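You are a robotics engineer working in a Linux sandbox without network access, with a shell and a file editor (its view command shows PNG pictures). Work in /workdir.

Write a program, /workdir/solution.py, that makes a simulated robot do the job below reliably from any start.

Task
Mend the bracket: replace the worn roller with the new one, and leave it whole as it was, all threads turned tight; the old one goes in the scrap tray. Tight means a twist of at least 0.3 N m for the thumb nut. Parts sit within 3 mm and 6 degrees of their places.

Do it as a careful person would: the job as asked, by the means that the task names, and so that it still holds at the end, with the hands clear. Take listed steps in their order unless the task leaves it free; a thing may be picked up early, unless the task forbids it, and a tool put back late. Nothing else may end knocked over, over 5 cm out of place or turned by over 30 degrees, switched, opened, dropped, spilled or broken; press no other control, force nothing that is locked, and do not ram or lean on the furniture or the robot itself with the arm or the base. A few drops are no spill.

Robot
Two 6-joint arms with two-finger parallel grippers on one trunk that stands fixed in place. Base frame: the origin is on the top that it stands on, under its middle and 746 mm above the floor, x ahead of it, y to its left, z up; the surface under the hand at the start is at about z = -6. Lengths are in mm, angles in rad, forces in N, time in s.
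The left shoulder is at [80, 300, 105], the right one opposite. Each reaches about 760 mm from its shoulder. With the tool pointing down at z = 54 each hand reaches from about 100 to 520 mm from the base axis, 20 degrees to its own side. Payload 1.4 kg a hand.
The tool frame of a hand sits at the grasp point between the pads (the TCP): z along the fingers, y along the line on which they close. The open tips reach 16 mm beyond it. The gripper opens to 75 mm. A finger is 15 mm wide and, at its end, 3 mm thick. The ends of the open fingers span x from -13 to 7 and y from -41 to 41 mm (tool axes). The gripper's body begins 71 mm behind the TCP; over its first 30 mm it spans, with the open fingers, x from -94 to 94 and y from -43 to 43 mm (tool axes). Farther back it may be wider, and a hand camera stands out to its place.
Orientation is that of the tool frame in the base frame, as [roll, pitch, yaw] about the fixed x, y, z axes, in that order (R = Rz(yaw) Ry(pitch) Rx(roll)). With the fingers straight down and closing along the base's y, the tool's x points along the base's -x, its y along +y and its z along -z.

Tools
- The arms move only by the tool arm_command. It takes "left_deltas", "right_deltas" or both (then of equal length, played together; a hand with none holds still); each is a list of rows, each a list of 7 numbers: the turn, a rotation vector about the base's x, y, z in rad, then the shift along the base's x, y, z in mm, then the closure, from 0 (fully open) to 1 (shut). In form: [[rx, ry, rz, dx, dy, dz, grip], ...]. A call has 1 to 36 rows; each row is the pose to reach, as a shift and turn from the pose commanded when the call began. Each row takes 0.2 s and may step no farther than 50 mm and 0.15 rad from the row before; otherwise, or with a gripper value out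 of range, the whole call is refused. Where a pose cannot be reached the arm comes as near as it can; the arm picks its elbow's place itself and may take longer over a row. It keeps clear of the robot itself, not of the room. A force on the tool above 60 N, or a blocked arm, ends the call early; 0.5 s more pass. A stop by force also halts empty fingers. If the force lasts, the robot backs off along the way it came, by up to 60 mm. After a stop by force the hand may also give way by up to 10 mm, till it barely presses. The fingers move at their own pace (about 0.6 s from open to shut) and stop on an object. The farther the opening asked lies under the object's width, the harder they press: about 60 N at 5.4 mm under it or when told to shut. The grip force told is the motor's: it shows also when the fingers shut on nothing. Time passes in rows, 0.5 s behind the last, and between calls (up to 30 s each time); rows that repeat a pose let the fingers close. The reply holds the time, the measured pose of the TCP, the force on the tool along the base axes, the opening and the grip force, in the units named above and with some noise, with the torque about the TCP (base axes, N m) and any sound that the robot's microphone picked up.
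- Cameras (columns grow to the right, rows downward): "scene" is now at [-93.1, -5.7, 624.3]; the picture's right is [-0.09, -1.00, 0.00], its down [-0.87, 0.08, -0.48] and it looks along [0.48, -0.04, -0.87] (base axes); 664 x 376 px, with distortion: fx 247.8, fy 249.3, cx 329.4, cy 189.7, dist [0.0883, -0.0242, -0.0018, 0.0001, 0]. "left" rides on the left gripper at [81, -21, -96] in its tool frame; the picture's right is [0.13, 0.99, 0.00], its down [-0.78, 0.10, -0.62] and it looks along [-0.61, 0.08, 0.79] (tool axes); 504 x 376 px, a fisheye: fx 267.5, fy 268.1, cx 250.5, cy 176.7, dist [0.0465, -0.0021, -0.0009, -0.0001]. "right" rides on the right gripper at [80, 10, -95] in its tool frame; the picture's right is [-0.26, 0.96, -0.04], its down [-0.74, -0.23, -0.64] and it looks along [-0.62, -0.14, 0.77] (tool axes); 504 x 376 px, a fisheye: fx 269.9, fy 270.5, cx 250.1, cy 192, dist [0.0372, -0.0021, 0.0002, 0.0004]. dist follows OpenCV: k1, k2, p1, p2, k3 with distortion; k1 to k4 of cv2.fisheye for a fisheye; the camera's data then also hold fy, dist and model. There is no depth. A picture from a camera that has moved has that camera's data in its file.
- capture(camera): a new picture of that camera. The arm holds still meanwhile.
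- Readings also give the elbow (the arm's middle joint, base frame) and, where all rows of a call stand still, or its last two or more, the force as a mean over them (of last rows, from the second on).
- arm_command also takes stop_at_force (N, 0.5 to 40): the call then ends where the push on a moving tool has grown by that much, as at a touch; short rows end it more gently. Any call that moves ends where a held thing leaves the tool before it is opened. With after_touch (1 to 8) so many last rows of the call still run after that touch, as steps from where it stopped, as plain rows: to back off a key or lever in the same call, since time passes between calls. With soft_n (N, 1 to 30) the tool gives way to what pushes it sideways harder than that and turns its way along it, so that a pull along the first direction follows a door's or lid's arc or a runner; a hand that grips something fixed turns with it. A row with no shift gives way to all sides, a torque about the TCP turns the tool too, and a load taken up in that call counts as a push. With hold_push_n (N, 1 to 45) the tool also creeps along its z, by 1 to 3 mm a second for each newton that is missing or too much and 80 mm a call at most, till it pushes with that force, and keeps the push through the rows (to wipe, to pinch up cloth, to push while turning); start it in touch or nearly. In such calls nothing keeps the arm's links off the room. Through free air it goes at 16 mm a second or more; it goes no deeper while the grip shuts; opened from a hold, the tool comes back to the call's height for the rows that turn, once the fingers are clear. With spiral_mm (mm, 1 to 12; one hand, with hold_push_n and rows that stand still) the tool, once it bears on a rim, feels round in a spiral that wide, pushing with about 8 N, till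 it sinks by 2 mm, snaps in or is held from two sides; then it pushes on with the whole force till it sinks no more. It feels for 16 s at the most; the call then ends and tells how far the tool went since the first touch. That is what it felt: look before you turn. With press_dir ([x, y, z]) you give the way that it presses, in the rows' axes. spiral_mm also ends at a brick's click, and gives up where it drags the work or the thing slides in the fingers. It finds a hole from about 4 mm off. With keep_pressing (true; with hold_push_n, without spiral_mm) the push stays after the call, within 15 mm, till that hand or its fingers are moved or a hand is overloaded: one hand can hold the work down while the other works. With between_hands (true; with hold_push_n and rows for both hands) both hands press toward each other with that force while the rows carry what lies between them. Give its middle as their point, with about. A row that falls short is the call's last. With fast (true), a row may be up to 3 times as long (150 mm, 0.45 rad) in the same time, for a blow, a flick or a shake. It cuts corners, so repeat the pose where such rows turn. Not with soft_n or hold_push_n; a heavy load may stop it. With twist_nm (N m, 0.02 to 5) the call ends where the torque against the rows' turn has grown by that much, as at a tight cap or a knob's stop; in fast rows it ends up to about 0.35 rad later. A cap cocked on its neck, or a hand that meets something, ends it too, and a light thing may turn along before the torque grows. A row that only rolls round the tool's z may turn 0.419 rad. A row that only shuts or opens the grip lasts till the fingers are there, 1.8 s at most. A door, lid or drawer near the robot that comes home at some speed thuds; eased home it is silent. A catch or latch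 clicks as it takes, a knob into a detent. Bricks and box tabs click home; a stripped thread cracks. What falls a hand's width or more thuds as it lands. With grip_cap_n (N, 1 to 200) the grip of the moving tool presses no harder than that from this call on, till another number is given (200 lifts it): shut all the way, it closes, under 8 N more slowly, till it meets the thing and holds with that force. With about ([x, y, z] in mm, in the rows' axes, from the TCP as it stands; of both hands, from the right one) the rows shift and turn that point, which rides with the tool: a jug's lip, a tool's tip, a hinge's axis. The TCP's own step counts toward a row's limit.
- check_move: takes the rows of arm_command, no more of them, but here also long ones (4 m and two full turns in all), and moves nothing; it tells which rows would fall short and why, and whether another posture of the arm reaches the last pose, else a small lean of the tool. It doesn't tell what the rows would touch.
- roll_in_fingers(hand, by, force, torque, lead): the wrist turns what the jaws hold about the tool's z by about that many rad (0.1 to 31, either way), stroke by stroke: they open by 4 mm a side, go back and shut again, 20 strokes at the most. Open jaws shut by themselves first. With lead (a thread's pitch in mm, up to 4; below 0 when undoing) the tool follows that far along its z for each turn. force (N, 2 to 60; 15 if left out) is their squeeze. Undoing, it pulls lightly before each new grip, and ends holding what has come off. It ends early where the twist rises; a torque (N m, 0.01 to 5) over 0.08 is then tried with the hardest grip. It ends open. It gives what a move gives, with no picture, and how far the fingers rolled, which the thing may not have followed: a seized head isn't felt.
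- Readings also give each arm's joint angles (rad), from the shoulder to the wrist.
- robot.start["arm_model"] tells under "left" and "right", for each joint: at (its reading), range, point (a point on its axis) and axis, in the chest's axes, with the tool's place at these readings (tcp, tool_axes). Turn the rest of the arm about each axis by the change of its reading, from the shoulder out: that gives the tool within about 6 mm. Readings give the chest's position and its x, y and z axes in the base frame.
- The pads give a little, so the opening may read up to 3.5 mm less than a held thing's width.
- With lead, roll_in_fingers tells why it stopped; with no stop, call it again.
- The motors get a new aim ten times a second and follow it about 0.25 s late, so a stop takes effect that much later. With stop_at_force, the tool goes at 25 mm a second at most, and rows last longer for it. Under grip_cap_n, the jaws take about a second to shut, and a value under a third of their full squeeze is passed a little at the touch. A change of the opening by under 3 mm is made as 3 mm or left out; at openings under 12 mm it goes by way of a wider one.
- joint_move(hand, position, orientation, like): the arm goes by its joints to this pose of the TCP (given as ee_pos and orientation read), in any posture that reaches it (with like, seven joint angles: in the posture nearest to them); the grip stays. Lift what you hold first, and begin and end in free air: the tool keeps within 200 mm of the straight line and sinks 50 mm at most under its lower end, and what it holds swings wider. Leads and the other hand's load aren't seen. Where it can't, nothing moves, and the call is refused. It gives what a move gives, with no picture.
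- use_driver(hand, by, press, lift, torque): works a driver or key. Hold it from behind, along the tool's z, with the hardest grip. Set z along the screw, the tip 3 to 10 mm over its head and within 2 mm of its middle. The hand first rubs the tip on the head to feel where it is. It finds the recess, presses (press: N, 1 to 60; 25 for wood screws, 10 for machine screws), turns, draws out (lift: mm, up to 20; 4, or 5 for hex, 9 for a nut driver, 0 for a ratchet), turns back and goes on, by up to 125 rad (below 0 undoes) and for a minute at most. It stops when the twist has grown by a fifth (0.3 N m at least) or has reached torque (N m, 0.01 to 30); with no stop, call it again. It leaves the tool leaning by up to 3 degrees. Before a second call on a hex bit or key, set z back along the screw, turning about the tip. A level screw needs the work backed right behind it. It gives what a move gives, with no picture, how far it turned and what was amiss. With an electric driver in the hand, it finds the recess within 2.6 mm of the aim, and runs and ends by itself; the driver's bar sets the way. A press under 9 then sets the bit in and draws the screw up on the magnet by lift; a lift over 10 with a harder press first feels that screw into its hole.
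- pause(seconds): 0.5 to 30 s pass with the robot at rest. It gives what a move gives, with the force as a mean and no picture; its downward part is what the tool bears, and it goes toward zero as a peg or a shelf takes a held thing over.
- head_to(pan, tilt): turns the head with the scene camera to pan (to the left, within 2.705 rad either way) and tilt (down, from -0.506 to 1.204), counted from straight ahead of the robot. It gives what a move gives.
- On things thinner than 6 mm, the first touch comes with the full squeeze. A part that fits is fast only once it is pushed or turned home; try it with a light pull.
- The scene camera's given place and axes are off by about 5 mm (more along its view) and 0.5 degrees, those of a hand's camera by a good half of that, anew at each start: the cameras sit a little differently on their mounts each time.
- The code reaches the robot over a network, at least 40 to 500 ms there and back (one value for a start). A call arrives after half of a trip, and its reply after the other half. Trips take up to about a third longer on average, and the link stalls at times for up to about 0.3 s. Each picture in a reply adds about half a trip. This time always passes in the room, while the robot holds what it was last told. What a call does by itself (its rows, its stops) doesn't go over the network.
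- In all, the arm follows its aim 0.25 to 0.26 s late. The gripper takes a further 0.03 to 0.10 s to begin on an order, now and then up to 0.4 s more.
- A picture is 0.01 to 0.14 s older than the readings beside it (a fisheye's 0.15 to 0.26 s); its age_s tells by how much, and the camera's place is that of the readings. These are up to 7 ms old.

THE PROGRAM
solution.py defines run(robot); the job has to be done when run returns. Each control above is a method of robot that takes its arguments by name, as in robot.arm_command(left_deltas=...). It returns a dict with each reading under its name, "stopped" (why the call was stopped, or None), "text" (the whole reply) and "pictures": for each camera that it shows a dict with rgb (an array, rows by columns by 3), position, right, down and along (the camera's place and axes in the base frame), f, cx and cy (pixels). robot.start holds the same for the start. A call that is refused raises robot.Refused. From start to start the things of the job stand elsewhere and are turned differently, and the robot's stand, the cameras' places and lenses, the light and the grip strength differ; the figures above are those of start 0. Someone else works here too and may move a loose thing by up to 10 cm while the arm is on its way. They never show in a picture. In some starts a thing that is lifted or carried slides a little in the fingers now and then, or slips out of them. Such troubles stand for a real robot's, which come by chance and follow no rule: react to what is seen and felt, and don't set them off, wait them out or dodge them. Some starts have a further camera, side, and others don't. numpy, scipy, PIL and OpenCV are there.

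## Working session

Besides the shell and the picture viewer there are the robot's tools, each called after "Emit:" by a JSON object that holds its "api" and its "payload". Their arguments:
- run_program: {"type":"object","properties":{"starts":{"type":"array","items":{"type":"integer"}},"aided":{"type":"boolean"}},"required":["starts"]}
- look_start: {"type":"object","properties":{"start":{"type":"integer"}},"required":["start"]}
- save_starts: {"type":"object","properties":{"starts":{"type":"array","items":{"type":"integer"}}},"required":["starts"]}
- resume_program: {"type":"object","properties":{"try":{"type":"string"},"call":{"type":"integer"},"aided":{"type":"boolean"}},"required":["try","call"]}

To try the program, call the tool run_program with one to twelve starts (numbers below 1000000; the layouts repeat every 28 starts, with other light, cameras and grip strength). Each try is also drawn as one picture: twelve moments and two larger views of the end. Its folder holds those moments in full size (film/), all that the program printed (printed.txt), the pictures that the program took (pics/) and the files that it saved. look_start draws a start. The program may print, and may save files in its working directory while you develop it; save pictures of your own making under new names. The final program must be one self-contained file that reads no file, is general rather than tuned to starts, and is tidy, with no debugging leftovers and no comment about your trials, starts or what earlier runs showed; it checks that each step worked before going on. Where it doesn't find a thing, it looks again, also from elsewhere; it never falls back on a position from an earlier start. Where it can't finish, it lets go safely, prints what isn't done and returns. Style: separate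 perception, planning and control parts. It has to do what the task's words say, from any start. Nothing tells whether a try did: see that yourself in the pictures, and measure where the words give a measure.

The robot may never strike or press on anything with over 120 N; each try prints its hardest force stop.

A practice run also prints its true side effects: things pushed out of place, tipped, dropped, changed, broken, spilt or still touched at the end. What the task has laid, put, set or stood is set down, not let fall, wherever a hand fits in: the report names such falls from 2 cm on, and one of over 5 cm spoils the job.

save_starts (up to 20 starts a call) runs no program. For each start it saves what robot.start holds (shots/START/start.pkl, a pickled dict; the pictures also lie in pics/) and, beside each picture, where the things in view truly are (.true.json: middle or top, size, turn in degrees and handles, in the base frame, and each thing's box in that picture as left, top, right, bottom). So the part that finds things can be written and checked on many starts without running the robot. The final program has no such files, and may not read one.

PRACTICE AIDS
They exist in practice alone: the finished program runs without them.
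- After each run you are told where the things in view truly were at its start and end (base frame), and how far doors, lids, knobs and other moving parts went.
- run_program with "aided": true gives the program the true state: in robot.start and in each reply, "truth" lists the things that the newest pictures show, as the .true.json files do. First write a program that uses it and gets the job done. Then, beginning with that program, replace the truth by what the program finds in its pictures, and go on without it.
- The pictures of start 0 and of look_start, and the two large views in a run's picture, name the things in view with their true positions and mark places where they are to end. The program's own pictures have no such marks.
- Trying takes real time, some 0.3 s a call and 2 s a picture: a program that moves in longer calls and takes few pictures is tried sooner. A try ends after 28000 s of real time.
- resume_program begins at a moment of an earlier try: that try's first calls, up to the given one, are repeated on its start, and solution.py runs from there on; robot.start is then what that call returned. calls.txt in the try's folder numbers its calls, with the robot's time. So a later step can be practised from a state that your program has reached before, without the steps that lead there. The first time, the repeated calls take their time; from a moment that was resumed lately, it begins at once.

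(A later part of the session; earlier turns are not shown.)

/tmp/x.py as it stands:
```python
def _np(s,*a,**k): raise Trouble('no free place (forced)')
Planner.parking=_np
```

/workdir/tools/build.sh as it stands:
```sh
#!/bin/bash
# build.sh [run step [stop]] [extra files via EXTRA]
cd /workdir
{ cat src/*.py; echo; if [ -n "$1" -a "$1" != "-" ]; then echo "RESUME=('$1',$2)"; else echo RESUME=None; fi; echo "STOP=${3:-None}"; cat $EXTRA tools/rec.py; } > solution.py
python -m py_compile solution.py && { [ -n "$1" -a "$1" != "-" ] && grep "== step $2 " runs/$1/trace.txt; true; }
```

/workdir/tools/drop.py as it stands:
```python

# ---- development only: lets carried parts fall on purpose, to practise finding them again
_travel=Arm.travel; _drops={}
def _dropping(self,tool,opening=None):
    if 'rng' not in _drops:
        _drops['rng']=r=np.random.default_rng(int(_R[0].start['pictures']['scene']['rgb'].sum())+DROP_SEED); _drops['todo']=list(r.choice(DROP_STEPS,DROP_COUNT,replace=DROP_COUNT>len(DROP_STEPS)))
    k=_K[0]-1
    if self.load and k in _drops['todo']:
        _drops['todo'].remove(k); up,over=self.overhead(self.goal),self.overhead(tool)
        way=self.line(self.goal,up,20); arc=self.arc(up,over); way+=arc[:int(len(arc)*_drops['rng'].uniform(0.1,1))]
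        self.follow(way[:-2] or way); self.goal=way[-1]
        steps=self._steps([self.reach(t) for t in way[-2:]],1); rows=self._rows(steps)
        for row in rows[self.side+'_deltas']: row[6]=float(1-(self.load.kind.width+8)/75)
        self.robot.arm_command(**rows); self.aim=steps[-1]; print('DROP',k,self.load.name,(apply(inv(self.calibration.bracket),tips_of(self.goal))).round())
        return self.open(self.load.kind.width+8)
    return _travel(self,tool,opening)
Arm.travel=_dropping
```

Emit:
{"api": "resume_program", "payload": {"try": "041_start241", "call": 23}}

```text
start 241: the program ran to its end; ended at 206 s after 109 calls; force stops 0; side effects: none; picture: runs/042_start241/film.png
truly, at the start (base frame, mm): bracket plate middle [254.0, -55.0, 45.0], turned -28.0 degrees; new roller middle [369.0, -222.0, 5.0], turned 61.0 degrees; roller middle [333.0, -97.0, 28.0], turned -28.0 degrees; nylon spacer middle [333.0, -97.0, 53.0], turned -28.0 degrees; axle brace middle [254.0, -55.0, 68.0], turned -28.0 degrees; idler arm middle [211.0, -33.0, 85.0], turned -28.0 degrees; damping bush middle [175.0, -14.0, 80.0], turned -28.0 degrees; damping bush middle [333.0, -97.0, 80.0], turned -28.0 degrees; retaining ring middle [175.0, -14.0, 43.0], turned -28.0 degrees; retaining ring middle [333.0, -97.0, 43.0], turned -28.0 degrees; thumb nut middle [175.0, -14.0, 95.0], turned 99.0 degrees; thumb nut middle [333.0, -97.0, 95.0], turned 23.0 degrees; worn roller middle [175.0, -14.0, 28.0], turned -28.0 degrees; scrap top [490.0, 247.0, -2.0], turned -82.0 degrees; scrap tray middle [490.0, 247.0, 7.0], turned -82.0 degrees; leaflet middle [594.0, -79.0, 120.0], turned -94.0 degrees
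truly, at the end (base frame, mm): bracket plate middle [254.0, -55.0, 45.0], turned -28.0 degrees; new roller middle [369.0, -222.0, 5.0], turned 61.0 degrees; roller middle [334.0, -97.0, 28.0], turned -28.0 degrees; nylon spacer middle [175.0, -14.0, 53.0], turned -28.0 degrees; nylon spacer middle [334.0, -97.0, 53.0], turned -28.0 degrees; axle brace middle [254.0, -55.0, 68.0], turned -28.0 degrees; idler arm middle [211.0, -33.0, 85.0], turned -28.0 degrees; damping bush middle [175.0, -14.0, 80.0], turned -28.0 degrees; damping bush middle [334.0, -97.0, 80.0], turned -28.0 degrees; retaining ring middle [175.0, -14.0, 43.0], turned -28.0 degrees; retaining ring middle [334.0, -97.0, 43.0], turned -28.0 degrees; thumb nut middle [255.0, -300.0, 3.0], turned -39.0 degrees; thumb nut middle [334.0, -97.0, 95.0], turned 23.0 degrees; worn roller middle [175.0, -14.0, 28.0], turned -28.0 degrees; scrap top [490.0, 247.0, -2.0], turned -82.0 degrees; scrap tray middle [490.0, 247.0, 7.0], turned -82.0 degrees
orced)
While trying to take off the thumb nut: no free place (forced)
While trying to take off the thumb nut: no free place (forced)
While trying to take off the thumb nut: no free place (forced)
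Not done: take off the thumb nut; take off the thumb nut; take off the bush; take off the bush; take off the idler arm; take off the axle brace; take off the spacer; take off the retaining ring; scrap
While trying to lay aside what is held: no free place (forced)
While trying to lay aside what is held: no free place (forced)
While trying to lay aside what is held: no free place (forced)
While trying to lay aside what is held: no free place (forced)
While trying to lay aside what is held: no free place (forced)
While trying to lay aside what is held: no free place (forced)
While trying to lay aside what is held: no free place (forced)
While trying to lay aside what is held: no free place (forced)
['== step 5 take the hands clear call 130 t 201.7 size 0.9448 ']
real 384 cpu 12
```

```bash
cd /workdir && tail -12 runs/042_start241/trace.txt | sed 's/err \[[^]]*\]//' | cut -c1-210
```

```text
While trying to lay aside what is held: no free place (forced)
While trying to lay aside what is held: no free place (forced)
While trying to lay aside what is held: no free place (forced)
While trying to lay aside what is held: no free place (forced)
== step 2 let go of what is held call 128 t 193.1 size 0.9448 bracket [252.33 -55.68 -28.14]
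 129 play [unload<attempt<_attempt] r tips [ 121.6 -228.5    9.2]  F [0.2, -0.1, 2.6] Tz 0.02 g 16.8 o 28.2 part [ 122.2 -228.2   -1. ]
 130 play [open<let_go<release] r tips [ 120.9 -229.     8. ]  F [0.5, 0.0, 0.4] Tz 0.0 g 0.1 o 41.2
== step 3 lay aside what is held call 130 t 201.7 size 0.9448 bracket [252.33 -55.68 -28.14]
== step 4 let go of what is held call 130 t 201.7 size 0.9448 bracket [252.33 -55.68 -28.14]
== step 5 take the hands clear call 130 t 201.7 size 0.9448 bracket [252.33 -55.68 -28.14]
 131 play [move<travel<go_to_rest] r tips [ 119.9 -229.8  137.7]  F [0.0, 0.2, -1.2] Tz -0.02 g 0.0 o 41.2
 132 play [travel<go_to_rest<withdraw] r tips [ 120.7 -229.1  189.3]  F [0.6, -0.2, -0.4] Tz 0.04 g 0.1 o 75.0
```

```bash
cd /workdir && echo 'DROP_SEED=5; DROP_STEPS=list(range(18)); DROP_COUNT=3' > /tmp/x.py; EXTRA="/tmp/x.py tools/drop.py" tools/build.sh; grep -n '^RESUME\|^STOP\|^DROP_' solution.py; df -h /workdir | tail -1
```

```text
2426:RESUME=None
2427:STOP=None
2428:DROP_SEED=5; DROP_STEPS=list(range(18)); DROP_COUNT=3
/dev/vda        252G   22G   60G  27% /
```

Emit:
{"api": "run_program", "payload": {"starts": [246,247,248,249,250,251,252,253,254,255,256,257]}}

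```text
start 246: the program ran to its end; ended at 2584 s after 1471 calls; force stops 0; side effects: none; picture: runs/043_start246/film.png
truly, at the start (base frame, mm): bracket plate middle [339.0, -129.0, 47.0], turned -44.0 degrees; new roller middle [684.0, -276.0, 5.0], turned 130.0 degrees; roller middle [407.0, -194.0, 29.0], turned -44.0 degrees; nylon spacer middle [407.0, -194.0, 55.0], turned -44.0 degrees; axle brace middle [339.0, -129.0, 71.0], turned -44.0 degrees; idler arm middle [302.0, -93.0, 89.0], turned -44.0 degrees; damping bush middle [272.0, -64.0, 84.0], turned -44.0 degrees; damping bush middle [407.0, -194.0, 84.0], turned -44.0 degrees; retaining ring middle [272.0, -64.0, 45.0], turned -44.0 degrees; retaining ring middle [407.0, -194.0, 45.0], turned -44.0 degrees; thumb nut middle [272.0, -64.0, 99.0], turned 61.0 degrees; thumb nut middle [407.0, -194.0, 99.0], turned -44.0 degrees; worn roller middle [272.0, -64.0, 29.0], turned -44.0 degrees; scrap top [285.0, 239.0, -3.0], turned -58.0 degrees; scrap tray middle [285.0, 239.0, 7.0], turned -58.0 degrees; leaflet middle [571.0, 16.0, 131.0], turned -59.0 degrees
truly, at the end (base frame, mm): bracket plate middle [339.0, -129.0, 47.0], turned -44.0 degrees; new roller middle [272.0, -64.0, 29.0], turned -157.0 degrees; roller middle [407.0, -195.0, 29.0], turned -44.0 degrees; nylon spacer middle [271.0, -64.0, 55.0], turned -57.0 degrees; axle brace middle [340.0, -130.0, 71.0], turned -44.0 degrees; idler arm middle [303.0, -94.0, 89.0], turned -44.0 degrees; damping bush middle [272.0, -64.0, 84.0], turned -38.0 degrees; damping bush middle [406.0, -195.0, 84.0], turned 14.0 degrees; retaining ring middle [272.0, -64.0, 45.0], turned -12.0 degrees; retaining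 ring middle [407.0, -195.0, 45.0], turned -44.0 degrees; thumb nut middle [272.0, -64.0, 98.0], turned -45.0 degrees; thumb nut middle [407.0, -195.0, 99.0], turned -135.0 degrees; worn roller middle [290.0, 239.0, 9.0], turned 50.0 degrees; scrap top [285.0, 239.0, -3.0], turned -58.0 degrees; scrap tray middle [285.0, 239.0, 7.0], turned -58.0 degrees; leaflet middle [571.0, 16.0, 131.0], turned -59.0 degrees
DROP 2 bush [  81. -141.  132.]
While trying to take off the bush: the bush slipped out of the fingers
While trying to take off the bush: the fingers missed the bush
While trying to take off the bush: the fingers missed the bush
While trying to take off the bush: the bush can't be found
While trying to take off the bush: the fingers missed the bush
While trying to take off the bush: something is in the right hand's way
DROP 4 idler arm [-13. -67. 132.]
While trying to take off the idler arm: the idler arm slipped out of the fingers
DROP 13 idler arm [  47. -138.  133.]
While trying to fit the idler arm: the idler arm slipped out of the fingers
While trying to fit the bush: the bush caught on its post
The roller is replaced and both thumb nuts are tight.
['== step 18 take the hands clear call 1470 t 2579.7 size 0.99']
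real 4381 cpu 317

start 247: the program ran to its end; ended at 1209 s after 593 calls; force stops 0; side effects: none; picture: runs/043_start247/film.png
truly, at the start (base frame, mm): bracket plate middle [415.0, 70.0, 50.0], turned -110.0 degrees; new roller middle [554.0, -207.0, 9.0], turned -25.0 degrees; roller middle [382.0, -16.0, 32.0], turned -110.0 degrees; nylon spacer middle [447.0, 157.0, 58.0], turned -110.0 degrees; nylon spacer middle [382.0, -16.0, 58.0], turned -110.0 degrees; axle brace middle [415.0, 70.0, 73.0], turned -110.0 degrees; idler arm middle [432.0, 118.0, 90.0], turned -110.0 degrees; damping bush middle [447.0, 157.0, 86.0], turned -110.0 degrees; damping bush middle [382.0, -16.0, 86.0], turned -110.0 degrees; retaining ring middle [447.0, 157.0, 48.0], turned -110.0 degrees; retaining ring middle [382.0, -16.0, 48.0], turned -110.0 degrees; thumb nut middle [447.0, 157.0, 100.0], turned -110.0 degrees; thumb nut middle [382.0, -16.0, 103.0], turned -73.0 degrees; worn roller middle [447.0, 157.0, 32.0], turned -110.0 degrees; scrap top [426.0, 345.0, 1.0], turned -80.0 degrees; scrap tray middle [426.0, 345.0, 11.0], turned -80.0 degrees
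truly, at the end (base frame, mm): bracket plate middle [414.0, 70.0, 50.0], turned -110.0 degrees; new roller middle [554.0, -207.0, 9.0], turned -25.0 degrees; roller middle [382.0, -16.0, 32.0], turned -110.0 degrees; nylon spacer middle [447.0, 156.0, 58.0], turned -109.0 degrees; nylon spacer middle [382.0, -16.0, 58.0], turned -110.0 degrees; axle brace middle [414.0, 70.0, 73.0], turned -110.0 degrees; idler arm middle [432.0, 118.0, 90.0], turned -110.0 degrees; damping bush middle [446.0, 157.0, 86.0], turned -110.0 degrees; damping bush middle [382.0, -17.0, 86.0], turned -110.0 degrees; retaining ring middle [446.0, 157.0, 48.0], turned -110.0 degrees; retaining ring middle [382.0, -16.0, 48.0], turned -110.0 degrees; thumb nut middle [328.0, 292.0, 7.0], turned -11.0 degrees; thumb nut middle [453.0, 40.0, 27.0], turned -119.0 degrees; worn roller middle [446.0, 157.0, 32.0], turned -110.0 degrees; scrap top [426.0, 345.0, 1.0], turned -80.0 degrees; scrap tray middle [426.0, 345.0, 11.0], turned -80.0 degrees
While trying to take off the thumb nut: the thumb nut slipped out of the fingers
While trying to take off the thumb nut: the thumb nut is out of reach
While trying to take off the thumb nut: the thumb nut is out of reach
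While trying to take off the thumb nut: the thumb nut is out of reach
While trying to take off the thumb nut: the thumb nut can't be found
While trying to take off the thumb nut: the thumb nut is out of reach
While trying to take off the thumb nut: the thumb nut is out of reach
While trying to take off the thumb nut: the thumb nut is out of reach
Not done: take off the thumb nut; take off the bush; take off the bush; take off the idler arm; take off the axle brace; take off the spacer; take off the retaining ring; scrap the worn roller; fit th
['== step 6 take the hands clear call 593 t 1208.4 size 0.9679']
real 2105 cpu 208

start 248: the program ran to its end; ended at 1769 s after 822 calls; force stops 0; side effects: none; picture: runs/043_start248/film.png
truly, at the start (base frame, mm): bracket plate middle [359.0, -154.0, 47.0], turned -78.0 degrees; new roller middle [264.0, -501.0, 5.0], turned -161.0 degrees; roller middle [378.0, -246.0, 29.0], turned -78.0 degrees; axle brace middle [359.0, -154.0, 70.0], turned -78.0 degrees; idler arm middle [348.0, -105.0, 88.0], turned -78.0 degrees; damping bush middle [340.0, -63.0, 83.0], turned -78.0 degrees; damping bush middle [378.0, -246.0, 83.0], turned -78.0 degrees; retaining ring middle [340.0, -63.0, 45.0], turned -78.0 degrees; retaining ring middle [378.0, -246.0, 45.0], turned -78.0 degrees; thumb nut middle [340.0, -63.0, 99.0], turned 111.0 degrees; thumb nut middle [378.0, -246.0, 99.0], turned 170.0 degrees; worn roller middle [340.0, -63.0, 29.0], turned -78.0 degrees; scrap top [541.0, 185.0, -3.0], turned -106.0 degrees; scrap tray middle [541.0, 185.0, 7.0], turned -106.0 degrees; leaflet middle [638.0, -336.0, 120.0], turned -108.0 degrees
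truly, at the end (base frame, mm): bracket plate middle [359.0, -154.0, 47.0], turned -78.0 degrees; new roller middle [264.0, -501.0, 5.0], turned -161.0 degrees; roller middle [378.0, -245.0, 29.0], turned -78.0 degrees; nylon spacer middle [340.0, -63.0, 55.0], turned -78.0 degrees; axle brace middle [359.0, -154.0, 70.0], turned -78.0 degrees; idler arm middle [348.0, -104.0, 88.0], turned -78.0 degrees; damping bush middle [262.0, -367.0, -2.0], turned -176.0 degrees; damping bush middle [346.0, -354.0, 17.0], turned -117.0 degrees; retaining ring middle [340.0, -63.0, 45.0], turned -78.0 degrees; retaining ring middle [378.0, -245.0, 45.0], turned -78.0 degrees; thumb nut middle [286.0, -322.0, 3.0], turned -27.0 degrees; thumb nut middle [345.0, -357.0, 3.0], turned 57.0 degrees; worn roller middle [340.0, -63.0, 29.0], turned -78.0 degrees; scrap top [541.0, 185.0, -3.0], turned -106.0 degrees; scrap tray middle [541.0, 185.0, 7.0], turned -106.0 degrees; leaflet middle [638.0, -336.0, 120.0], turned -108.0 degrees
DROP 3 bush [224. -69. 134.]
While trying to take off the bush: the bush slipped out of the fingers
While trying to take off the bush: the bush can't be found
While trying to take off the bush: the bush can't be found
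While trying to take off the bush: the bush can't be found
While trying to take off the bush: the bush can't be found
While trying to take off the bush: the bush can't be found
While trying to take off the bush: the bush can't be found
While trying to take off the bush: the bush can't be found
Not done: take off the bush; take off the idler arm; take off the axle brace; take off the spacer; take off the retaining ring; scrap the worn roller; fit the new roller; fit the retaining ring; fit t
['== step 8 take the hands clear call 821 t 1761.7 size 0.9796']
real 2092 cpu 199

start 249: the program ran to its end; ended at 1951 s after 1098 calls; force stops 0; side effects: none; picture: runs/043_start249/film.png
truly, at the start (base frame, mm): bracket plate middle [276.0, -200.0, 45.0], turned -79.0 degrees; new roller middle [384.0, -472.0, 4.0], turned 36.0 degrees; roller middle [294.0, -289.0, 27.0], turned -79.0 degrees; axle brace middle [276.0, -200.0, 67.0], turned -79.0 degrees; idler arm middle [267.0, -151.0, 85.0], turned -79.0 degrees; damping bush middle [259.0, -111.0, 80.0], turned -79.0 degrees; damping bush middle [294.0, -289.0, 80.0], turned -79.0 degrees; retaining ring middle [259.0, -111.0, 43.0], turned -79.0 degrees; retaining ring middle [294.0, -289.0, 43.0], turned -79.0 degrees; thumb nut middle [259.0, -111.0, 94.0], turned -79.0 degrees; thumb nut middle [294.0, -289.0, 95.0], turned -133.0 degrees; worn roller middle [259.0, -111.0, 27.0], turned -79.0 degrees; scrap top [532.0, 156.0, -3.0], turned -114.0 degrees; scrap tray middle [532.0, 156.0, 7.0], turned -114.0 degrees; leaflet middle [666.0, -280.0, 119.0], turned -98.0 degrees
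truly, at the end (base frame, mm): bracket plate middle [278.0, -200.0, 45.0], turned -79.0 degrees; new roller middle [260.0, -112.0, 27.0], turned 150.0 degrees; roller middle [295.0, -289.0, 27.0], turned -79.0 degrees; nylon spacer middle [260.0, -111.0, 52.0], turned 23.0 degrees; axle brace middle [278.0, -201.0, 67.0], turned -79.0 degrees; idler arm middle [269.0, -152.0, 84.0], turned -79.0 degrees; damping bush middle [260.0, -112.0, 80.0], turned -91.0 degrees; damping bush middle [296.0, -290.0, 80.0], turned -74.0 degrees; retaining ring middle [260.0, -111.0, 43.0], turned -27.0 degrees; retaining ring middle [295.0, -289.0, 43.0], turned -79.0 degrees; thumb nut middle [260.0, -111.0, 94.0], turned -45.0 degrees; thumb nut middle [295.0, -289.0, 94.0], turned -83.0 degrees; worn roller middle [541.0, 155.0, 8.0], turned 16.0 degrees; scrap top [532.0, 156.0, -3.0], turned -114.0 degrees; scrap tray middle [532.0, 156.0, 7.0], turned -114.0 degrees; leaflet middle [673.0, -278.0, 119.0], turned -96.0 degrees
DROP 9 new roller [122.  49. 142.]
While trying to fit the new roller: the new roller slipped out of the fingers
While trying to fit the spacer: the spacer is out of reach
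DROP 11 spacer [244. 148. 134.]
While trying to fit the spacer: the spacer slipped out of the fingers
DROP 17 thumb nut [131. -41. 163.]
While trying to fit the thumb nut: the thumb nut slipped out of the fingers
The roller is replaced and both thumb nuts are tight.
['== step 18 take the hands clear call 1097 t 1946.7 size 0.95']
real 3636 cpu 132

start 250: the program ran to its end; ended at 1150 s after 638 calls; force stops 0; side effects: none; picture: runs/043_start250/film.png
truly, at the start (base frame, mm): bracket plate middle [378.0, -214.0, 44.0], turned -73.0 degrees; new roller middle [457.0, -506.0, 2.0], turned 71.0 degrees; roller middle [406.0, -304.0, 26.0], turned -73.0 degrees; axle brace middle [378.0, -214.0, 67.0], turned -73.0 degrees; idler arm middle [363.0, -165.0, 85.0], turned -73.0 degrees; damping bush middle [351.0, -124.0, 81.0], turned -73.0 degrees; damping bush middle [406.0, -304.0, 81.0], turned -73.0 degrees; retaining ring middle [351.0, -124.0, 42.0], turned -73.0 degrees; retaining ring middle [406.0, -304.0, 42.0], turned -73.0 degrees; thumb nut middle [351.0, -124.0, 97.0], turned -113.0 degrees; thumb nut middle [406.0, -304.0, 95.0], turned 30.0 degrees; worn roller middle [351.0, -124.0, 26.0], turned -73.0 degrees; scrap top [430.0, 245.0, -6.0], turned -80.0 degrees; scrap tray middle [430.0, 245.0, 4.0], turned -80.0 degrees; leaflet middle [597.0, -112.0, 119.0], turned -90.0 degrees
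truly, at the end (base frame, mm): bracket plate middle [379.0, -214.0, 44.0], turned -73.0 degrees; new roller middle [351.0, -124.0, 26.0], turned 130.0 degrees; roller middle [406.0, -303.0, 26.0], turned -73.0 degrees; nylon spacer middle [293.0, -271.0, -4.0], turned -84.0 degrees; nylon spacer middle [406.0, -303.0, 52.0], turned -73.0 degrees; axle brace middle [291.0, -475.0, -1.0], turned -175.0 degrees; idler arm middle [249.0, -414.0, 7.0], turned 179.0 degrees; damping bush middle [255.0, -365.0, -6.0], turned -125.0 degrees; damping bush middle [339.0, -415.0, -6.0], turned -94.0 degrees; retaining ring middle [269.0, -222.0, -6.0], turned 147.0 degrees; retaining ring middle [406.0, -303.0, 42.0], turned -73.0 degrees; thumb nut middle [277.0, -319.0, 0.0], turned 162.0 degrees; thumb nut middle [314.0, -366.0, 0.0], turned 141.0 degrees; worn roller middle [433.0, 244.0, 6.0], turned -3.0 degrees; scrap top [430.0, 245.0, -6.0], turned -80.0 degrees; scrap tray middle [430.0, 245.0, 4.0], turned -80.0 degrees
r: the worn roller slipped out of the fingers
DROP 10 retaining ring [-76. -20. 133.]
While trying to fit the retaining ring: the retaining ring slipped out of the fingers
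While trying to fit the retaining ring: the retaining ring doesn't snap on this way up
While trying to fit the retaining ring: the right arm falls short of its goal
While trying to fit the retaining ring: the right arm falls short of its goal
While trying to fit the retaining ring: something is in the right hand's way
While trying to fit the retaining ring: the right arm falls short of its goal
While trying to fit the retaining ring: something is in the right hand's way
While trying to fit the retaining ring: the right arm falls short of its goal
Not done: fit the retaining ring; fit the spacer; fit the axle brace; fit the idler arm; fit the bush; fit the bush; fit the thumb nut; fit the thumb nut; take the hands clear
['== step 15 take the hands clear call 635 t 1144.6 size 0.989']
real 1895 cpu 94

start 251: the program ran to its end; ended at 2257 s after 1242 calls; force stops 0; side effects: none; picture: runs/043_start251/film.png
truly, at the start (base frame, mm): bracket plate middle [414.0, -67.0, 43.0], turned -58.0 degrees; new roller middle [412.0, -454.0, 2.0], turned 32.0 degrees; roller middle [462.0, -145.0, 25.0], turned -58.0 degrees; nylon spacer middle [366.0, 11.0, 51.0], turned -58.0 degrees; nylon spacer middle [462.0, -145.0, 51.0], turned -58.0 degrees; axle brace middle [414.0, -67.0, 66.0], turned -58.0 degrees; idler arm middle [388.0, -24.0, 84.0], turned -58.0 degrees; damping bush middle [366.0, 11.0, 79.0], turned -58.0 degrees; damping bush middle [462.0, -145.0, 79.0], turned -58.0 degrees; retaining ring middle [366.0, 11.0, 41.0], turned -58.0 degrees; retaining ring middle [462.0, -145.0, 41.0], turned -58.0 degrees; thumb nut middle [366.0, 11.0, 94.0], turned 139.0 degrees; thumb nut middle [462.0, -145.0, 94.0], turned -148.0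 degrees; worn roller middle [366.0, 11.0, 25.0], turned -58.0 degrees; scrap top [467.0, 175.0, -5.0], turned -70.0 degrees; scrap tray middle [467.0, 175.0, 5.0], turned -70.0 degrees
truly, at the end (base frame, mm): bracket plate middle [414.0, -66.0, 43.0], turned -58.0 degrees; new roller middle [365.0, 12.0, 25.0], turned 103.0 degrees; roller middle [462.0, -144.0, 25.0], turned -58.0 degrees; nylon spacer middle [365.0, 11.0, 51.0], turned -63.0 degrees; nylon spacer middle [462.0, -145.0, 51.0], turned -58.0 degrees; axle brace middle [414.0, -67.0, 66.0], turned -59.0 degrees; idler arm middle [387.0, -24.0, 83.0], turned -58.0 degrees; damping bush middle [366.0, 11.0, 79.0], turned -64.0 degrees; damping bush middle [461.0, -145.0, 79.0], turned -22.0 degrees; retaining ring middle [366.0, 12.0, 41.0], turned 114.0 degrees; retaining ring middle [462.0, -144.0, 41.0], turned -58.0 degrees; thumb nut middle [366.0, 12.0, 93.0], turned -57.0 degrees; thumb nut middle [462.0, -144.0, 93.0], turned -123.0 degrees; worn roller middle [472.0, 173.0, 6.0], turned 24.0 degrees; scrap top [467.0, 175.0, -5.0], turned -70.0 degrees; scrap tray middle [467.0, 175.0, 5.0], turned -70.0 degrees
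DROP 3 bush [  85. -136.  135.]
While trying to take off the bush: the bush slipped out of the fingers
DROP 7 retaining ring [  51. -181.  156.]
While trying to take off the retaining ring: the retaining ring slipped out of the fingers
While trying to fit the retaining ring: the retaining ring doesn't snap on this way up
DROP 13 idler arm [ 132. -253.  133.]
While trying to fit the idler arm: the idler arm slipped out of the fingers
The roller is replaced and both thumb nuts are tight.
['== step 18 take the hands clear call 1241 t 2251.8 size 0.96']
real 3935 cpu 112

start 252: the program ran to its end; ended at 534 s after 296 calls; force stops 0; side effects: none; picture: runs/043_start252/film.png
truly, at the start (base frame, mm): bracket plate middle [299.0, -125.0, 46.0], turned -73.0 degrees; new roller middle [335.0, -348.0, 5.0], turned 165.0 degrees; roller middle [325.0, -212.0, 28.0], turned -73.0 degrees; axle brace middle [299.0, -125.0, 68.0], turned -73.0 degrees; idler arm middle [285.0, -78.0, 85.0], turned -73.0 degrees; damping bush middle [273.0, -39.0, 81.0], turned -73.0 degrees; damping bush middle [325.0, -212.0, 81.0], turned -73.0 degrees; retaining ring middle [273.0, -39.0, 44.0], turned -73.0 degrees; retaining ring middle [325.0, -212.0, 44.0], turned -73.0 degrees; thumb nut middle [273.0, -39.0, 95.0], turned 109.0 degrees; thumb nut middle [325.0, -212.0, 95.0], turned -145.0 degrees; worn roller middle [273.0, -39.0, 28.0], turned -73.0 degrees; scrap top [465.0, 181.0, -2.0], turned -81.0 degrees; scrap tray middle [465.0, 181.0, 7.0], turned -81.0 degrees; leaflet middle [590.0, -337.0, 127.0], turned -95.0 degrees
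truly, at the end (base frame, mm): bracket plate middle [299.0, -126.0, 46.0], turned -73.0 degrees; new roller middle [335.0, -348.0, 5.0], turned 165.0 degrees; roller middle [326.0, -211.0, 28.0], turned -73.0 degrees; nylon spacer middle [273.0, -39.0, 53.0], turned -73.0 degrees; nylon spacer middle [326.0, -212.0, 53.0], turned -73.0 degrees; axle brace middle [299.0, -125.0, 68.0], turned -73.0 degrees; idler arm middle [285.0, -78.0, 85.0], turned -73.0 degrees; damping bush middle [273.0, -39.0, 81.0], turned -73.0 degrees; damping bush middle [326.0, -212.0, 81.0], turned -73.0 degrees; retaining ring middle [273.0, -39.0, 44.0], turned -73.0 degrees; retaining ring middle [326.0, -212.0, 44.0], turned -73.0 degrees; thumb nut middle [267.0, -318.0, 3.0], turned -28.0 degrees; thumb nut middle [201.0, -319.0, 3.0], turned 100.0 degrees; worn roller middle [273.0, -39.0, 28.0], turned -73.0 degrees; scrap top [465.0, 181.0, -2.0], turned -81.0 degrees; scrap tray middle [465.0, 181.0, 7.0], turned -81.0 degrees
humb nut: a pose is out of the arm's reach
While trying to take off the thumb nut: a pose is out of the arm's reach
Not done: take off the thumb nut; take off the bush; take off the bush; take off the idler arm; take off the axle brace; take off the spacer; take off the retaining ring; scrap the worn roller; fit th
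While trying to lay aside what is held: a pose is out of the arm's reach
While trying to lay aside what is held: a pose is out of the arm's reach
While trying to lay aside what is held: a pose is out of the arm's reach
While trying to lay aside what is held: a pose is out of the arm's reach
While trying to lay aside what is held: a pose is out of the arm's reach
While trying to lay aside what is held: a pose is out of the arm's reach
While trying to lay aside what is held: a pose is out of the arm's reach
While trying to lay aside what is held: a pose is out of the arm's reach
['== step 6 take the hands clear call 294 t 527.1 size 0.9497 ']
real 1250 cpu 36

start 253: the program ran to its end; ended at 1202 s after 618 calls; force stops 0; side effects: none; picture: runs/043_start253/film.png
truly, at the start (base frame, mm): bracket plate middle [321.0, -100.0, 49.0], turned -62.0 degrees; new roller middle [439.0, -414.0, 9.0], turned 145.0 degrees; roller middle [362.0, -178.0, 31.0], turned -62.0 degrees; nylon spacer middle [362.0, -178.0, 56.0], turned -62.0 degrees; axle brace middle [321.0, -100.0, 71.0], turned -62.0 degrees; idler arm middle [298.0, -57.0, 87.0], turned -62.0 degrees; damping bush middle [362.0, -178.0, 83.0], turned -62.0 degrees; retaining ring middle [279.0, -21.0, 47.0], turned -62.0 degrees; retaining ring middle [362.0, -178.0, 47.0], turned -62.0 degrees; thumb nut middle [279.0, -21.0, 97.0], turned -62.0 degrees; thumb nut middle [362.0, -178.0, 97.0], turned -62.0 degrees; worn roller middle [279.0, -21.0, 31.0], turned -62.0 degrees; scrap top [508.0, 250.0, 2.0], turned -89.0 degrees; scrap tray middle [508.0, 250.0, 11.0], turned -89.0 degrees; leaflet middle [692.0, -180.0, 139.0], turned -86.0 degrees
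truly, at the end (base frame, mm): bracket plate middle [321.0, -100.0, 49.0], turned -62.0 degrees; new roller middle [439.0, -414.0, 9.0], turned 145.0 degrees; roller middle [362.0, -178.0, 31.0], turned -62.0 degrees; nylon spacer middle [279.0, -22.0, 56.0], turned -62.0 degrees; nylon spacer middle [362.0, -178.0, 56.0], turned -62.0 degrees; axle brace middle [321.0, -100.0, 71.0], turned -62.0 degrees; idler arm middle [298.0, -57.0, 87.0], turned -62.0 degrees; damping bush middle [279.0, -22.0, 83.0], turned -62.0 degrees; damping bush middle [362.0, -178.0, 83.0], turned -62.0 degrees; retaining ring middle [279.0, -22.0, 47.0], turned -62.0 degrees; retaining ring middle [362.0, -178.0, 47.0], turned -62.0 degrees; thumb nut middle [332.0, -289.0, 7.0], turned 164.0 degrees; thumb nut middle [120.0, -322.0, 7.0], turned -180.0 degrees; worn roller middle [279.0, -22.0, 31.0], turned -62.0 degrees; scrap top [508.0, 250.0, 2.0], turned -89.0 degrees; scrap tray middle [508.0, 250.0, 11.0], turned -89.0 degrees
DROP 1 thumb nut [ 95.  -9. 141.]
While trying to take off the thumb nut: the thumb nut slipped out of the fingers
While trying to take off the thumb nut: the thumb nut is out of reach
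While trying to take off the thumb nut: the thumb nut is out of reach
While trying to take off the thumb nut: the thumb nut can't be found
While trying to take off the thumb nut: the thumb nut is out of reach
While trying to take off the thumb nut: the thumb nut is out of reach
While trying to take off the thumb nut: the thumb nut is out of reach
While trying to take off the thumb nut: the thumb nut can't be found
Not done: take off the thumb nut; take off the bush; take off the bush; take off the idler arm; take off the axle brace; take off the spacer; take off the retaining ring; scrap the worn roller; fit th
['== step 6 take the hands clear call 617 t 1193.9 size 0.9306']
real 2060 cpu 259

start 254: the program ran to its end; ended at 907 s after 486 calls; force stops 0; side effects: none; picture: runs/043_start254/film.png
truly, at the start (base frame, mm): bracket plate middle [199.0, -149.0, 48.0], turned -71.0 degrees; new roller middle [486.0, -287.0, 8.0], turned -112.0 degrees; roller middle [228.0, -232.0, 31.0], turned -71.0 degrees; axle brace middle [199.0, -149.0, 70.0], turned -71.0 degrees; idler arm middle [183.0, -103.0, 86.0], turned -71.0 degrees; damping bush middle [228.0, -232.0, 82.0], turned -71.0 degrees; retaining ring middle [170.0, -66.0, 46.0], turned -71.0 degrees; retaining ring middle [228.0, -232.0, 46.0], turned -71.0 degrees; thumb nut middle [170.0, -66.0, 95.0], turned -71.0 degrees; thumb nut middle [228.0, -232.0, 96.0], turned -172.0 degrees; worn roller middle [170.0, -66.0, 31.0], turned -71.0 degrees; scrap top [384.0, 288.0, 1.0], turned -82.0 degrees; scrap tray middle [384.0, 288.0, 11.0], turned -82.0 degrees; leaflet middle [572.0, -8.0, 129.0], turned -81.0 degrees
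truly, at the end (base frame, mm): bracket plate middle [199.0, -149.0, 48.0], turned -71.0 degrees; new roller middle [486.0, -287.0, 8.0], turned -112.0 degrees; roller middle [228.0, -232.0, 31.0], turned -71.0 degrees; nylon spacer middle [170.0, -66.0, 55.0], turned -71.0 degrees; nylon spacer middle [228.0, -232.0, 55.0], turned -71.0 degrees; axle brace middle [199.0, -149.0, 70.0], turned -71.0 degrees; idler arm middle [182.0, -103.0, 86.0], turned -71.0 degrees; damping bush middle [169.0, -66.0, 82.0], turned -71.0 degrees; damping bush middle [228.0, -232.0, 82.0], turned -71.0 degrees; retaining ring middle [170.0, -66.0, 46.0], turned -71.0 degrees; retaining ring middle [228.0, -232.0, 46.0], turned -71.0 degrees; thumb nut middle [345.0, -281.0, 7.0], turned 162.0 degrees; thumb nut middle [386.0, -348.0, 9.0], turned -160.0 degrees; worn roller middle [170.0, -66.0, 31.0], turned -71.0 degrees; scrap top [384.0, 288.0, 1.0], turned -82.0 degrees; scrap tray middle [384.0, 288.0, 11.0], turned -82.0 degrees
DROP 1 thumb nut [106.   2. 148.]
While trying to take off the thumb nut: the thumb nut slipped out of the fingers
While trying to take off the thumb nut: the fingers missed the thumb nut
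While trying to take off the thumb nut: the fingers missed the thumb nut
While trying to take off the thumb nut: the thumb nut is out of reach
While trying to take off the thumb nut: something is in the right hand's way
While trying to take off the thumb nut: something is in the right hand's way
While trying to take off the thumb nut: something is in the right hand's way
While trying to take off the thumb nut: something is in the right hand's way
Not done: take off the thumb nut; take off the bush; take off the bush; take off the idler arm; take off the axle brace; take off the spacer; take off the retaining ring; scrap the worn roller; fit th
['== step 6 take the hands clear call 484 t 899.8 size 0.9269 ']
real 1701 cpu 144

start 255: the program ran to its end; ended at 1095 s after 541 calls; force stops 0; side effects: none; picture: runs/043_start255/film.png
truly, at the start (base frame, mm): bracket plate middle [349.0, -181.0, 47.0], turned -37.0 degrees; new roller middle [448.0, -408.0, 6.0], turned 22.0 degrees; roller middle [421.0, -236.0, 29.0], turned -37.0 degrees; nylon spacer middle [276.0, -126.0, 54.0], turned -37.0 degrees; axle brace middle [349.0, -181.0, 69.0], turned -37.0 degrees; idler arm middle [309.0, -151.0, 87.0], turned -37.0 degrees; damping bush middle [276.0, -126.0, 82.0], turned -37.0 degrees; damping bush middle [421.0, -236.0, 82.0], turned -37.0 degrees; retaining ring middle [276.0, -126.0, 45.0], turned -37.0 degrees; retaining ring middle [421.0, -236.0, 45.0], turned -37.0 degrees; thumb nut middle [276.0, -126.0, 96.0], turned -37.0 degrees; thumb nut middle [421.0, -236.0, 98.0], turned 107.0 degrees; worn roller middle [276.0, -126.0, 29.0], turned -37.0 degrees; scrap top [454.0, 196.0, -1.0], turned -77.0 degrees; scrap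 tray middle [454.0, 196.0, 9.0], turned -77.0 degrees; leaflet middle [663.0, -222.0, 121.0], turned -75.0 degrees
truly, at the end (base frame, mm): bracket plate middle [349.0, -181.0, 47.0], turned -37.0 degrees; new roller middle [448.0, -408.0, 6.0], turned 22.0 degrees; roller middle [421.0, -236.0, 29.0], turned -37.0 degrees; nylon spacer middle [276.0, -126.0, 54.0], turned -37.0 degrees; axle brace middle [349.0, -181.0, 69.0], turned -37.0 degrees; idler arm middle [309.0, -151.0, 87.0], turned -37.0 degrees; damping bush middle [276.0, -126.0, 82.0], turned -37.0 degrees; damping bush middle [421.0, -235.0, 82.0], turned -37.0 degrees; retaining ring middle [276.0, -126.0, 45.0], turned -37.0 degrees; retaining ring middle [421.0, -236.0, 45.0], turned -37.0 degrees; thumb nut middle [278.0, -314.0, 4.0], turned -29.0 degrees; thumb nut middle [365.0, -288.0, 7.0], turned -47.0 degrees; worn roller middle [276.0, -126.0, 29.0], turned -37.0 degrees; scrap top [454.0, 196.0, -1.0], turned -77.0 degrees; scrap tray middle [454.0, 196.0, 9.0], turned -77.0 degrees; leaflet middle [663.0, -222.0, 121.0], turned -75.0 degrees
DROP 1 thumb nut [ 76. -33. 148.]
While trying to take off the thumb nut: the thumb nut slipped out of the fingers
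While trying to take off the thumb nut: the fingers missed the thumb nut
While trying to take off the thumb nut: the fingers missed the thumb nut
While trying to take off the thumb nut: the thumb nut can't be found
While trying to take off the thumb nut: the fingers missed the thumb nut
While trying to take off the thumb nut: the thumb nut is out of reach
While trying to take off the thumb nut: the thumb nut can't be found
While trying to take off the thumb nut: the fingers missed the thumb nut
Not done: take off the thumb nut; take off the bush; take off the bush; take off the idler arm; take off the axle brace; take off the spacer; take off the retaining ring; scrap the worn roller; fit th
['== step 6 take the hands clear call 539 t 1089.6 size 0.9605']
real 1837 cpu 174

start 256: the program ran to its end; ended at 2895 s after 1555 calls; force stops 0; side effects: none; picture: runs/043_start256/film.png
truly, at the start (base frame, mm): bracket plate middle [274.0, -145.0, 51.0], turned -50.0 degrees; new roller middle [273.0, -332.0, 10.0], turned 176.0 degrees; roller middle [332.0, -214.0, 33.0], turned -50.0 degrees; axle brace middle [274.0, -145.0, 73.0], turned -50.0 degrees; idler arm middle [242.0, -107.0, 90.0], turned -50.0 degrees; damping bush middle [332.0, -214.0, 86.0], turned -50.0 degrees; retaining ring middle [216.0, -75.0, 49.0], turned -50.0 degrees; retaining ring middle [332.0, -214.0, 49.0], turned -50.0 degrees; thumb nut middle [216.0, -75.0, 99.0], turned -50.0 degrees; thumb nut middle [332.0, -214.0, 100.0], turned -50.0 degrees; worn roller middle [216.0, -75.0, 33.0], turned -50.0 degrees; scrap top [452.0, 222.0, 3.0], turned -96.0 degrees; scrap tray middle [452.0, 222.0, 13.0], turned -96.0 degrees; leaflet middle [634.0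, -85.0, 128.0], turned -90.0 degrees
truly, at the end (base frame, mm): bracket plate middle [274.0, -145.0, 51.0], turned -50.0 degrees; new roller middle [216.0, -75.0, 33.0], turned -121.0 degrees; roller middle [332.0, -214.0, 33.0], turned -50.0 degrees; nylon spacer middle [216.0, -75.0, 58.0], turned -126.0 degrees; nylon spacer middle [332.0, -214.0, 58.0], turned -50.0 degrees; axle brace middle [274.0, -144.0, 73.0], turned -50.0 degrees; idler arm middle [243.0, -106.0, 90.0], turned -50.0 degrees; damping bush middle [217.0, -75.0, 86.0], turned -51.0 degrees; damping bush middle [333.0, -214.0, 86.0], turned -78.0 degrees; retaining ring middle [216.0, -76.0, 49.0], turned 25.0 degrees; retaining ring middle [332.0, -214.0, 49.0], turned -50.0 degrees; thumb nut middle [216.0, -76.0, 99.0], turned -21.0 degrees; thumb nut middle [332.0, -214.0, 100.0], turned -9.0 degrees; worn roller middle [460.0, 224.0, 14.0], turned 41.0 degrees; scrap top [452.0, 222.0, 3.0], turned -96.0 degrees; scrap tray middle [452.0, 222.0, 13.0], turned -96.0 degrees
DROP 3 bush [107. -11. 131.]
While trying to take off the bush: the bush slipped out of the fingers
DROP 6 spacer [ 172. -124.  134.]
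While trying to take off the spacer: the spacer slipped out of the fingers
While trying to take off the spacer: the spacer can't be found
While trying to take off the spacer: the spacer can't be found
While trying to take off the spacer: the fingers missed the spacer
While trying to take off the spacer: the spacer can't be found
While trying to scrap the worn roller: the worn roller didn't stay where it was put
DROP 17 thumb nut [175. -65. 147.]
While trying to fit the thumb nut: the thumb nut slipped out of the fingers
The roller is replaced and both thumb nuts are tight.
['== step 18 take the hands clear call 1554 t 2890.7 size 0.94']
real 4691 cpu 667

start 257: the program ran to its end; ended at 1724 s after 1163 calls; force stops 0; side effects: none; picture: runs/043_start257/film.png
truly, at the start (base frame, mm): bracket plate middle [421.0, -146.0, 48.0], turned -46.0 degrees; new roller middle [481.0, -370.0, 7.0], turned -109.0 degrees; roller middle [485.0, -213.0, 30.0], turned -46.0 degrees; nylon spacer middle [357.0, -79.0, 56.0], turned -46.0 degrees; axle brace middle [421.0, -146.0, 71.0], turned -46.0 degrees; idler arm middle [386.0, -110.0, 89.0], turned -46.0 degrees; damping bush middle [357.0, -79.0, 84.0], turned -46.0 degrees; damping bush middle [485.0, -213.0, 84.0], turned -46.0 degrees; retaining ring middle [357.0, -79.0, 46.0], turned -46.0 degrees; retaining ring middle [485.0, -213.0, 46.0], turned -46.0 degrees; thumb nut middle [357.0, -79.0, 98.0], turned -46.0 degrees; thumb nut middle [485.0, -213.0, 98.0], turned -46.0 degrees; worn roller middle [357.0, -79.0, 30.0], turned -46.0 degrees; scrap top [448.0, 337.0, -1.0], turned -78.0 degrees; scrap tray middle [448.0, 337.0, 9.0], turned -78.0 degrees; leaflet middle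 [718.0, -99.0, 131.0], turned -76.0 degrees
truly, at the end (base frame, mm): bracket plate middle [422.0, -146.0, 48.0], turned -46.0 degrees; new roller middle [358.0, -79.0, 30.0], turned -63.0 degrees; roller middle [486.0, -212.0, 30.0], turned -46.0 degrees; nylon spacer middle [358.0, -79.0, 56.0], turned -98.0 degrees; axle brace middle [422.0, -146.0, 71.0], turned -46.0 degrees; idler arm middle [388.0, -109.0, 89.0], turned -46.0 degrees; damping bush middle [358.0, -79.0, 84.0], turned -45.0 degrees; damping bush middle [486.0, -211.0, 84.0], turned -18.0 degrees; retaining ring middle [358.0, -79.0, 46.0], turned 40.0 degrees; thumb nut middle [358.0, -79.0, 98.0], turned -33.0 degrees; thumb nut middle [486.0, -212.0, 98.0], turned 175.0 degrees; worn roller middle [454.0, 339.0, 11.0], turned 78.0 degrees; scrap top [448.0, 337.0, -1.0], turned -78.0 degrees; scrap tray middle [448.0, 337.0, 9.0], turned -78.0 degrees
DROP 1 thumb nut [ 86. -25. 145.]
While trying to take off the thumb nut: the thumb nut slipped out of the fingers
DROP 6 spacer [-38. -76. 134.]
While trying to take off the spacer: the spacer slipped out of the fingers
DROP 17 thumb nut [  26. -187.  149.]
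While trying to fit the thumb nut: the thumb nut slipped out of the fingers
The roller is replaced and both thumb nuts are tight.
['== step 18 take the hands clear call 1162 t 1720.1 size 0.96']
real 3086 cpu 77
```

```bash
cd /workdir; ls; ls -d runs/* 2>/dev/null | tail -20; wc -l src/*.py
```

```text
__pycache__
pics
runs
shots
solution.py
src
start0
tools
view
runs/041_start239
runs/041_start240
runs/041_start241
runs/041_start242
runs/041_start243
runs/041_start244
runs/041_start245
runs/042_start241
runs/043_start246
runs/043_start247
runs/043_start248
runs/043_start249
runs/043_start250
runs/043_start251
runs/043_start252
runs/043_start253
runs/043_start254
runs/043_start255
runs/043_start256
runs/043_start257
   109 src/a_geometry.py
   103 src/b_shapes.py
    90 src/c_parts.py
   279 src/d_photo.py
   155 src/e_calib.py
    96 src/f_overhead.py
   379 src/g_scene.py
   336 src/h_plan.py
   256 src/m_arm.py
   621 src/n_job.py
  2424 total
```

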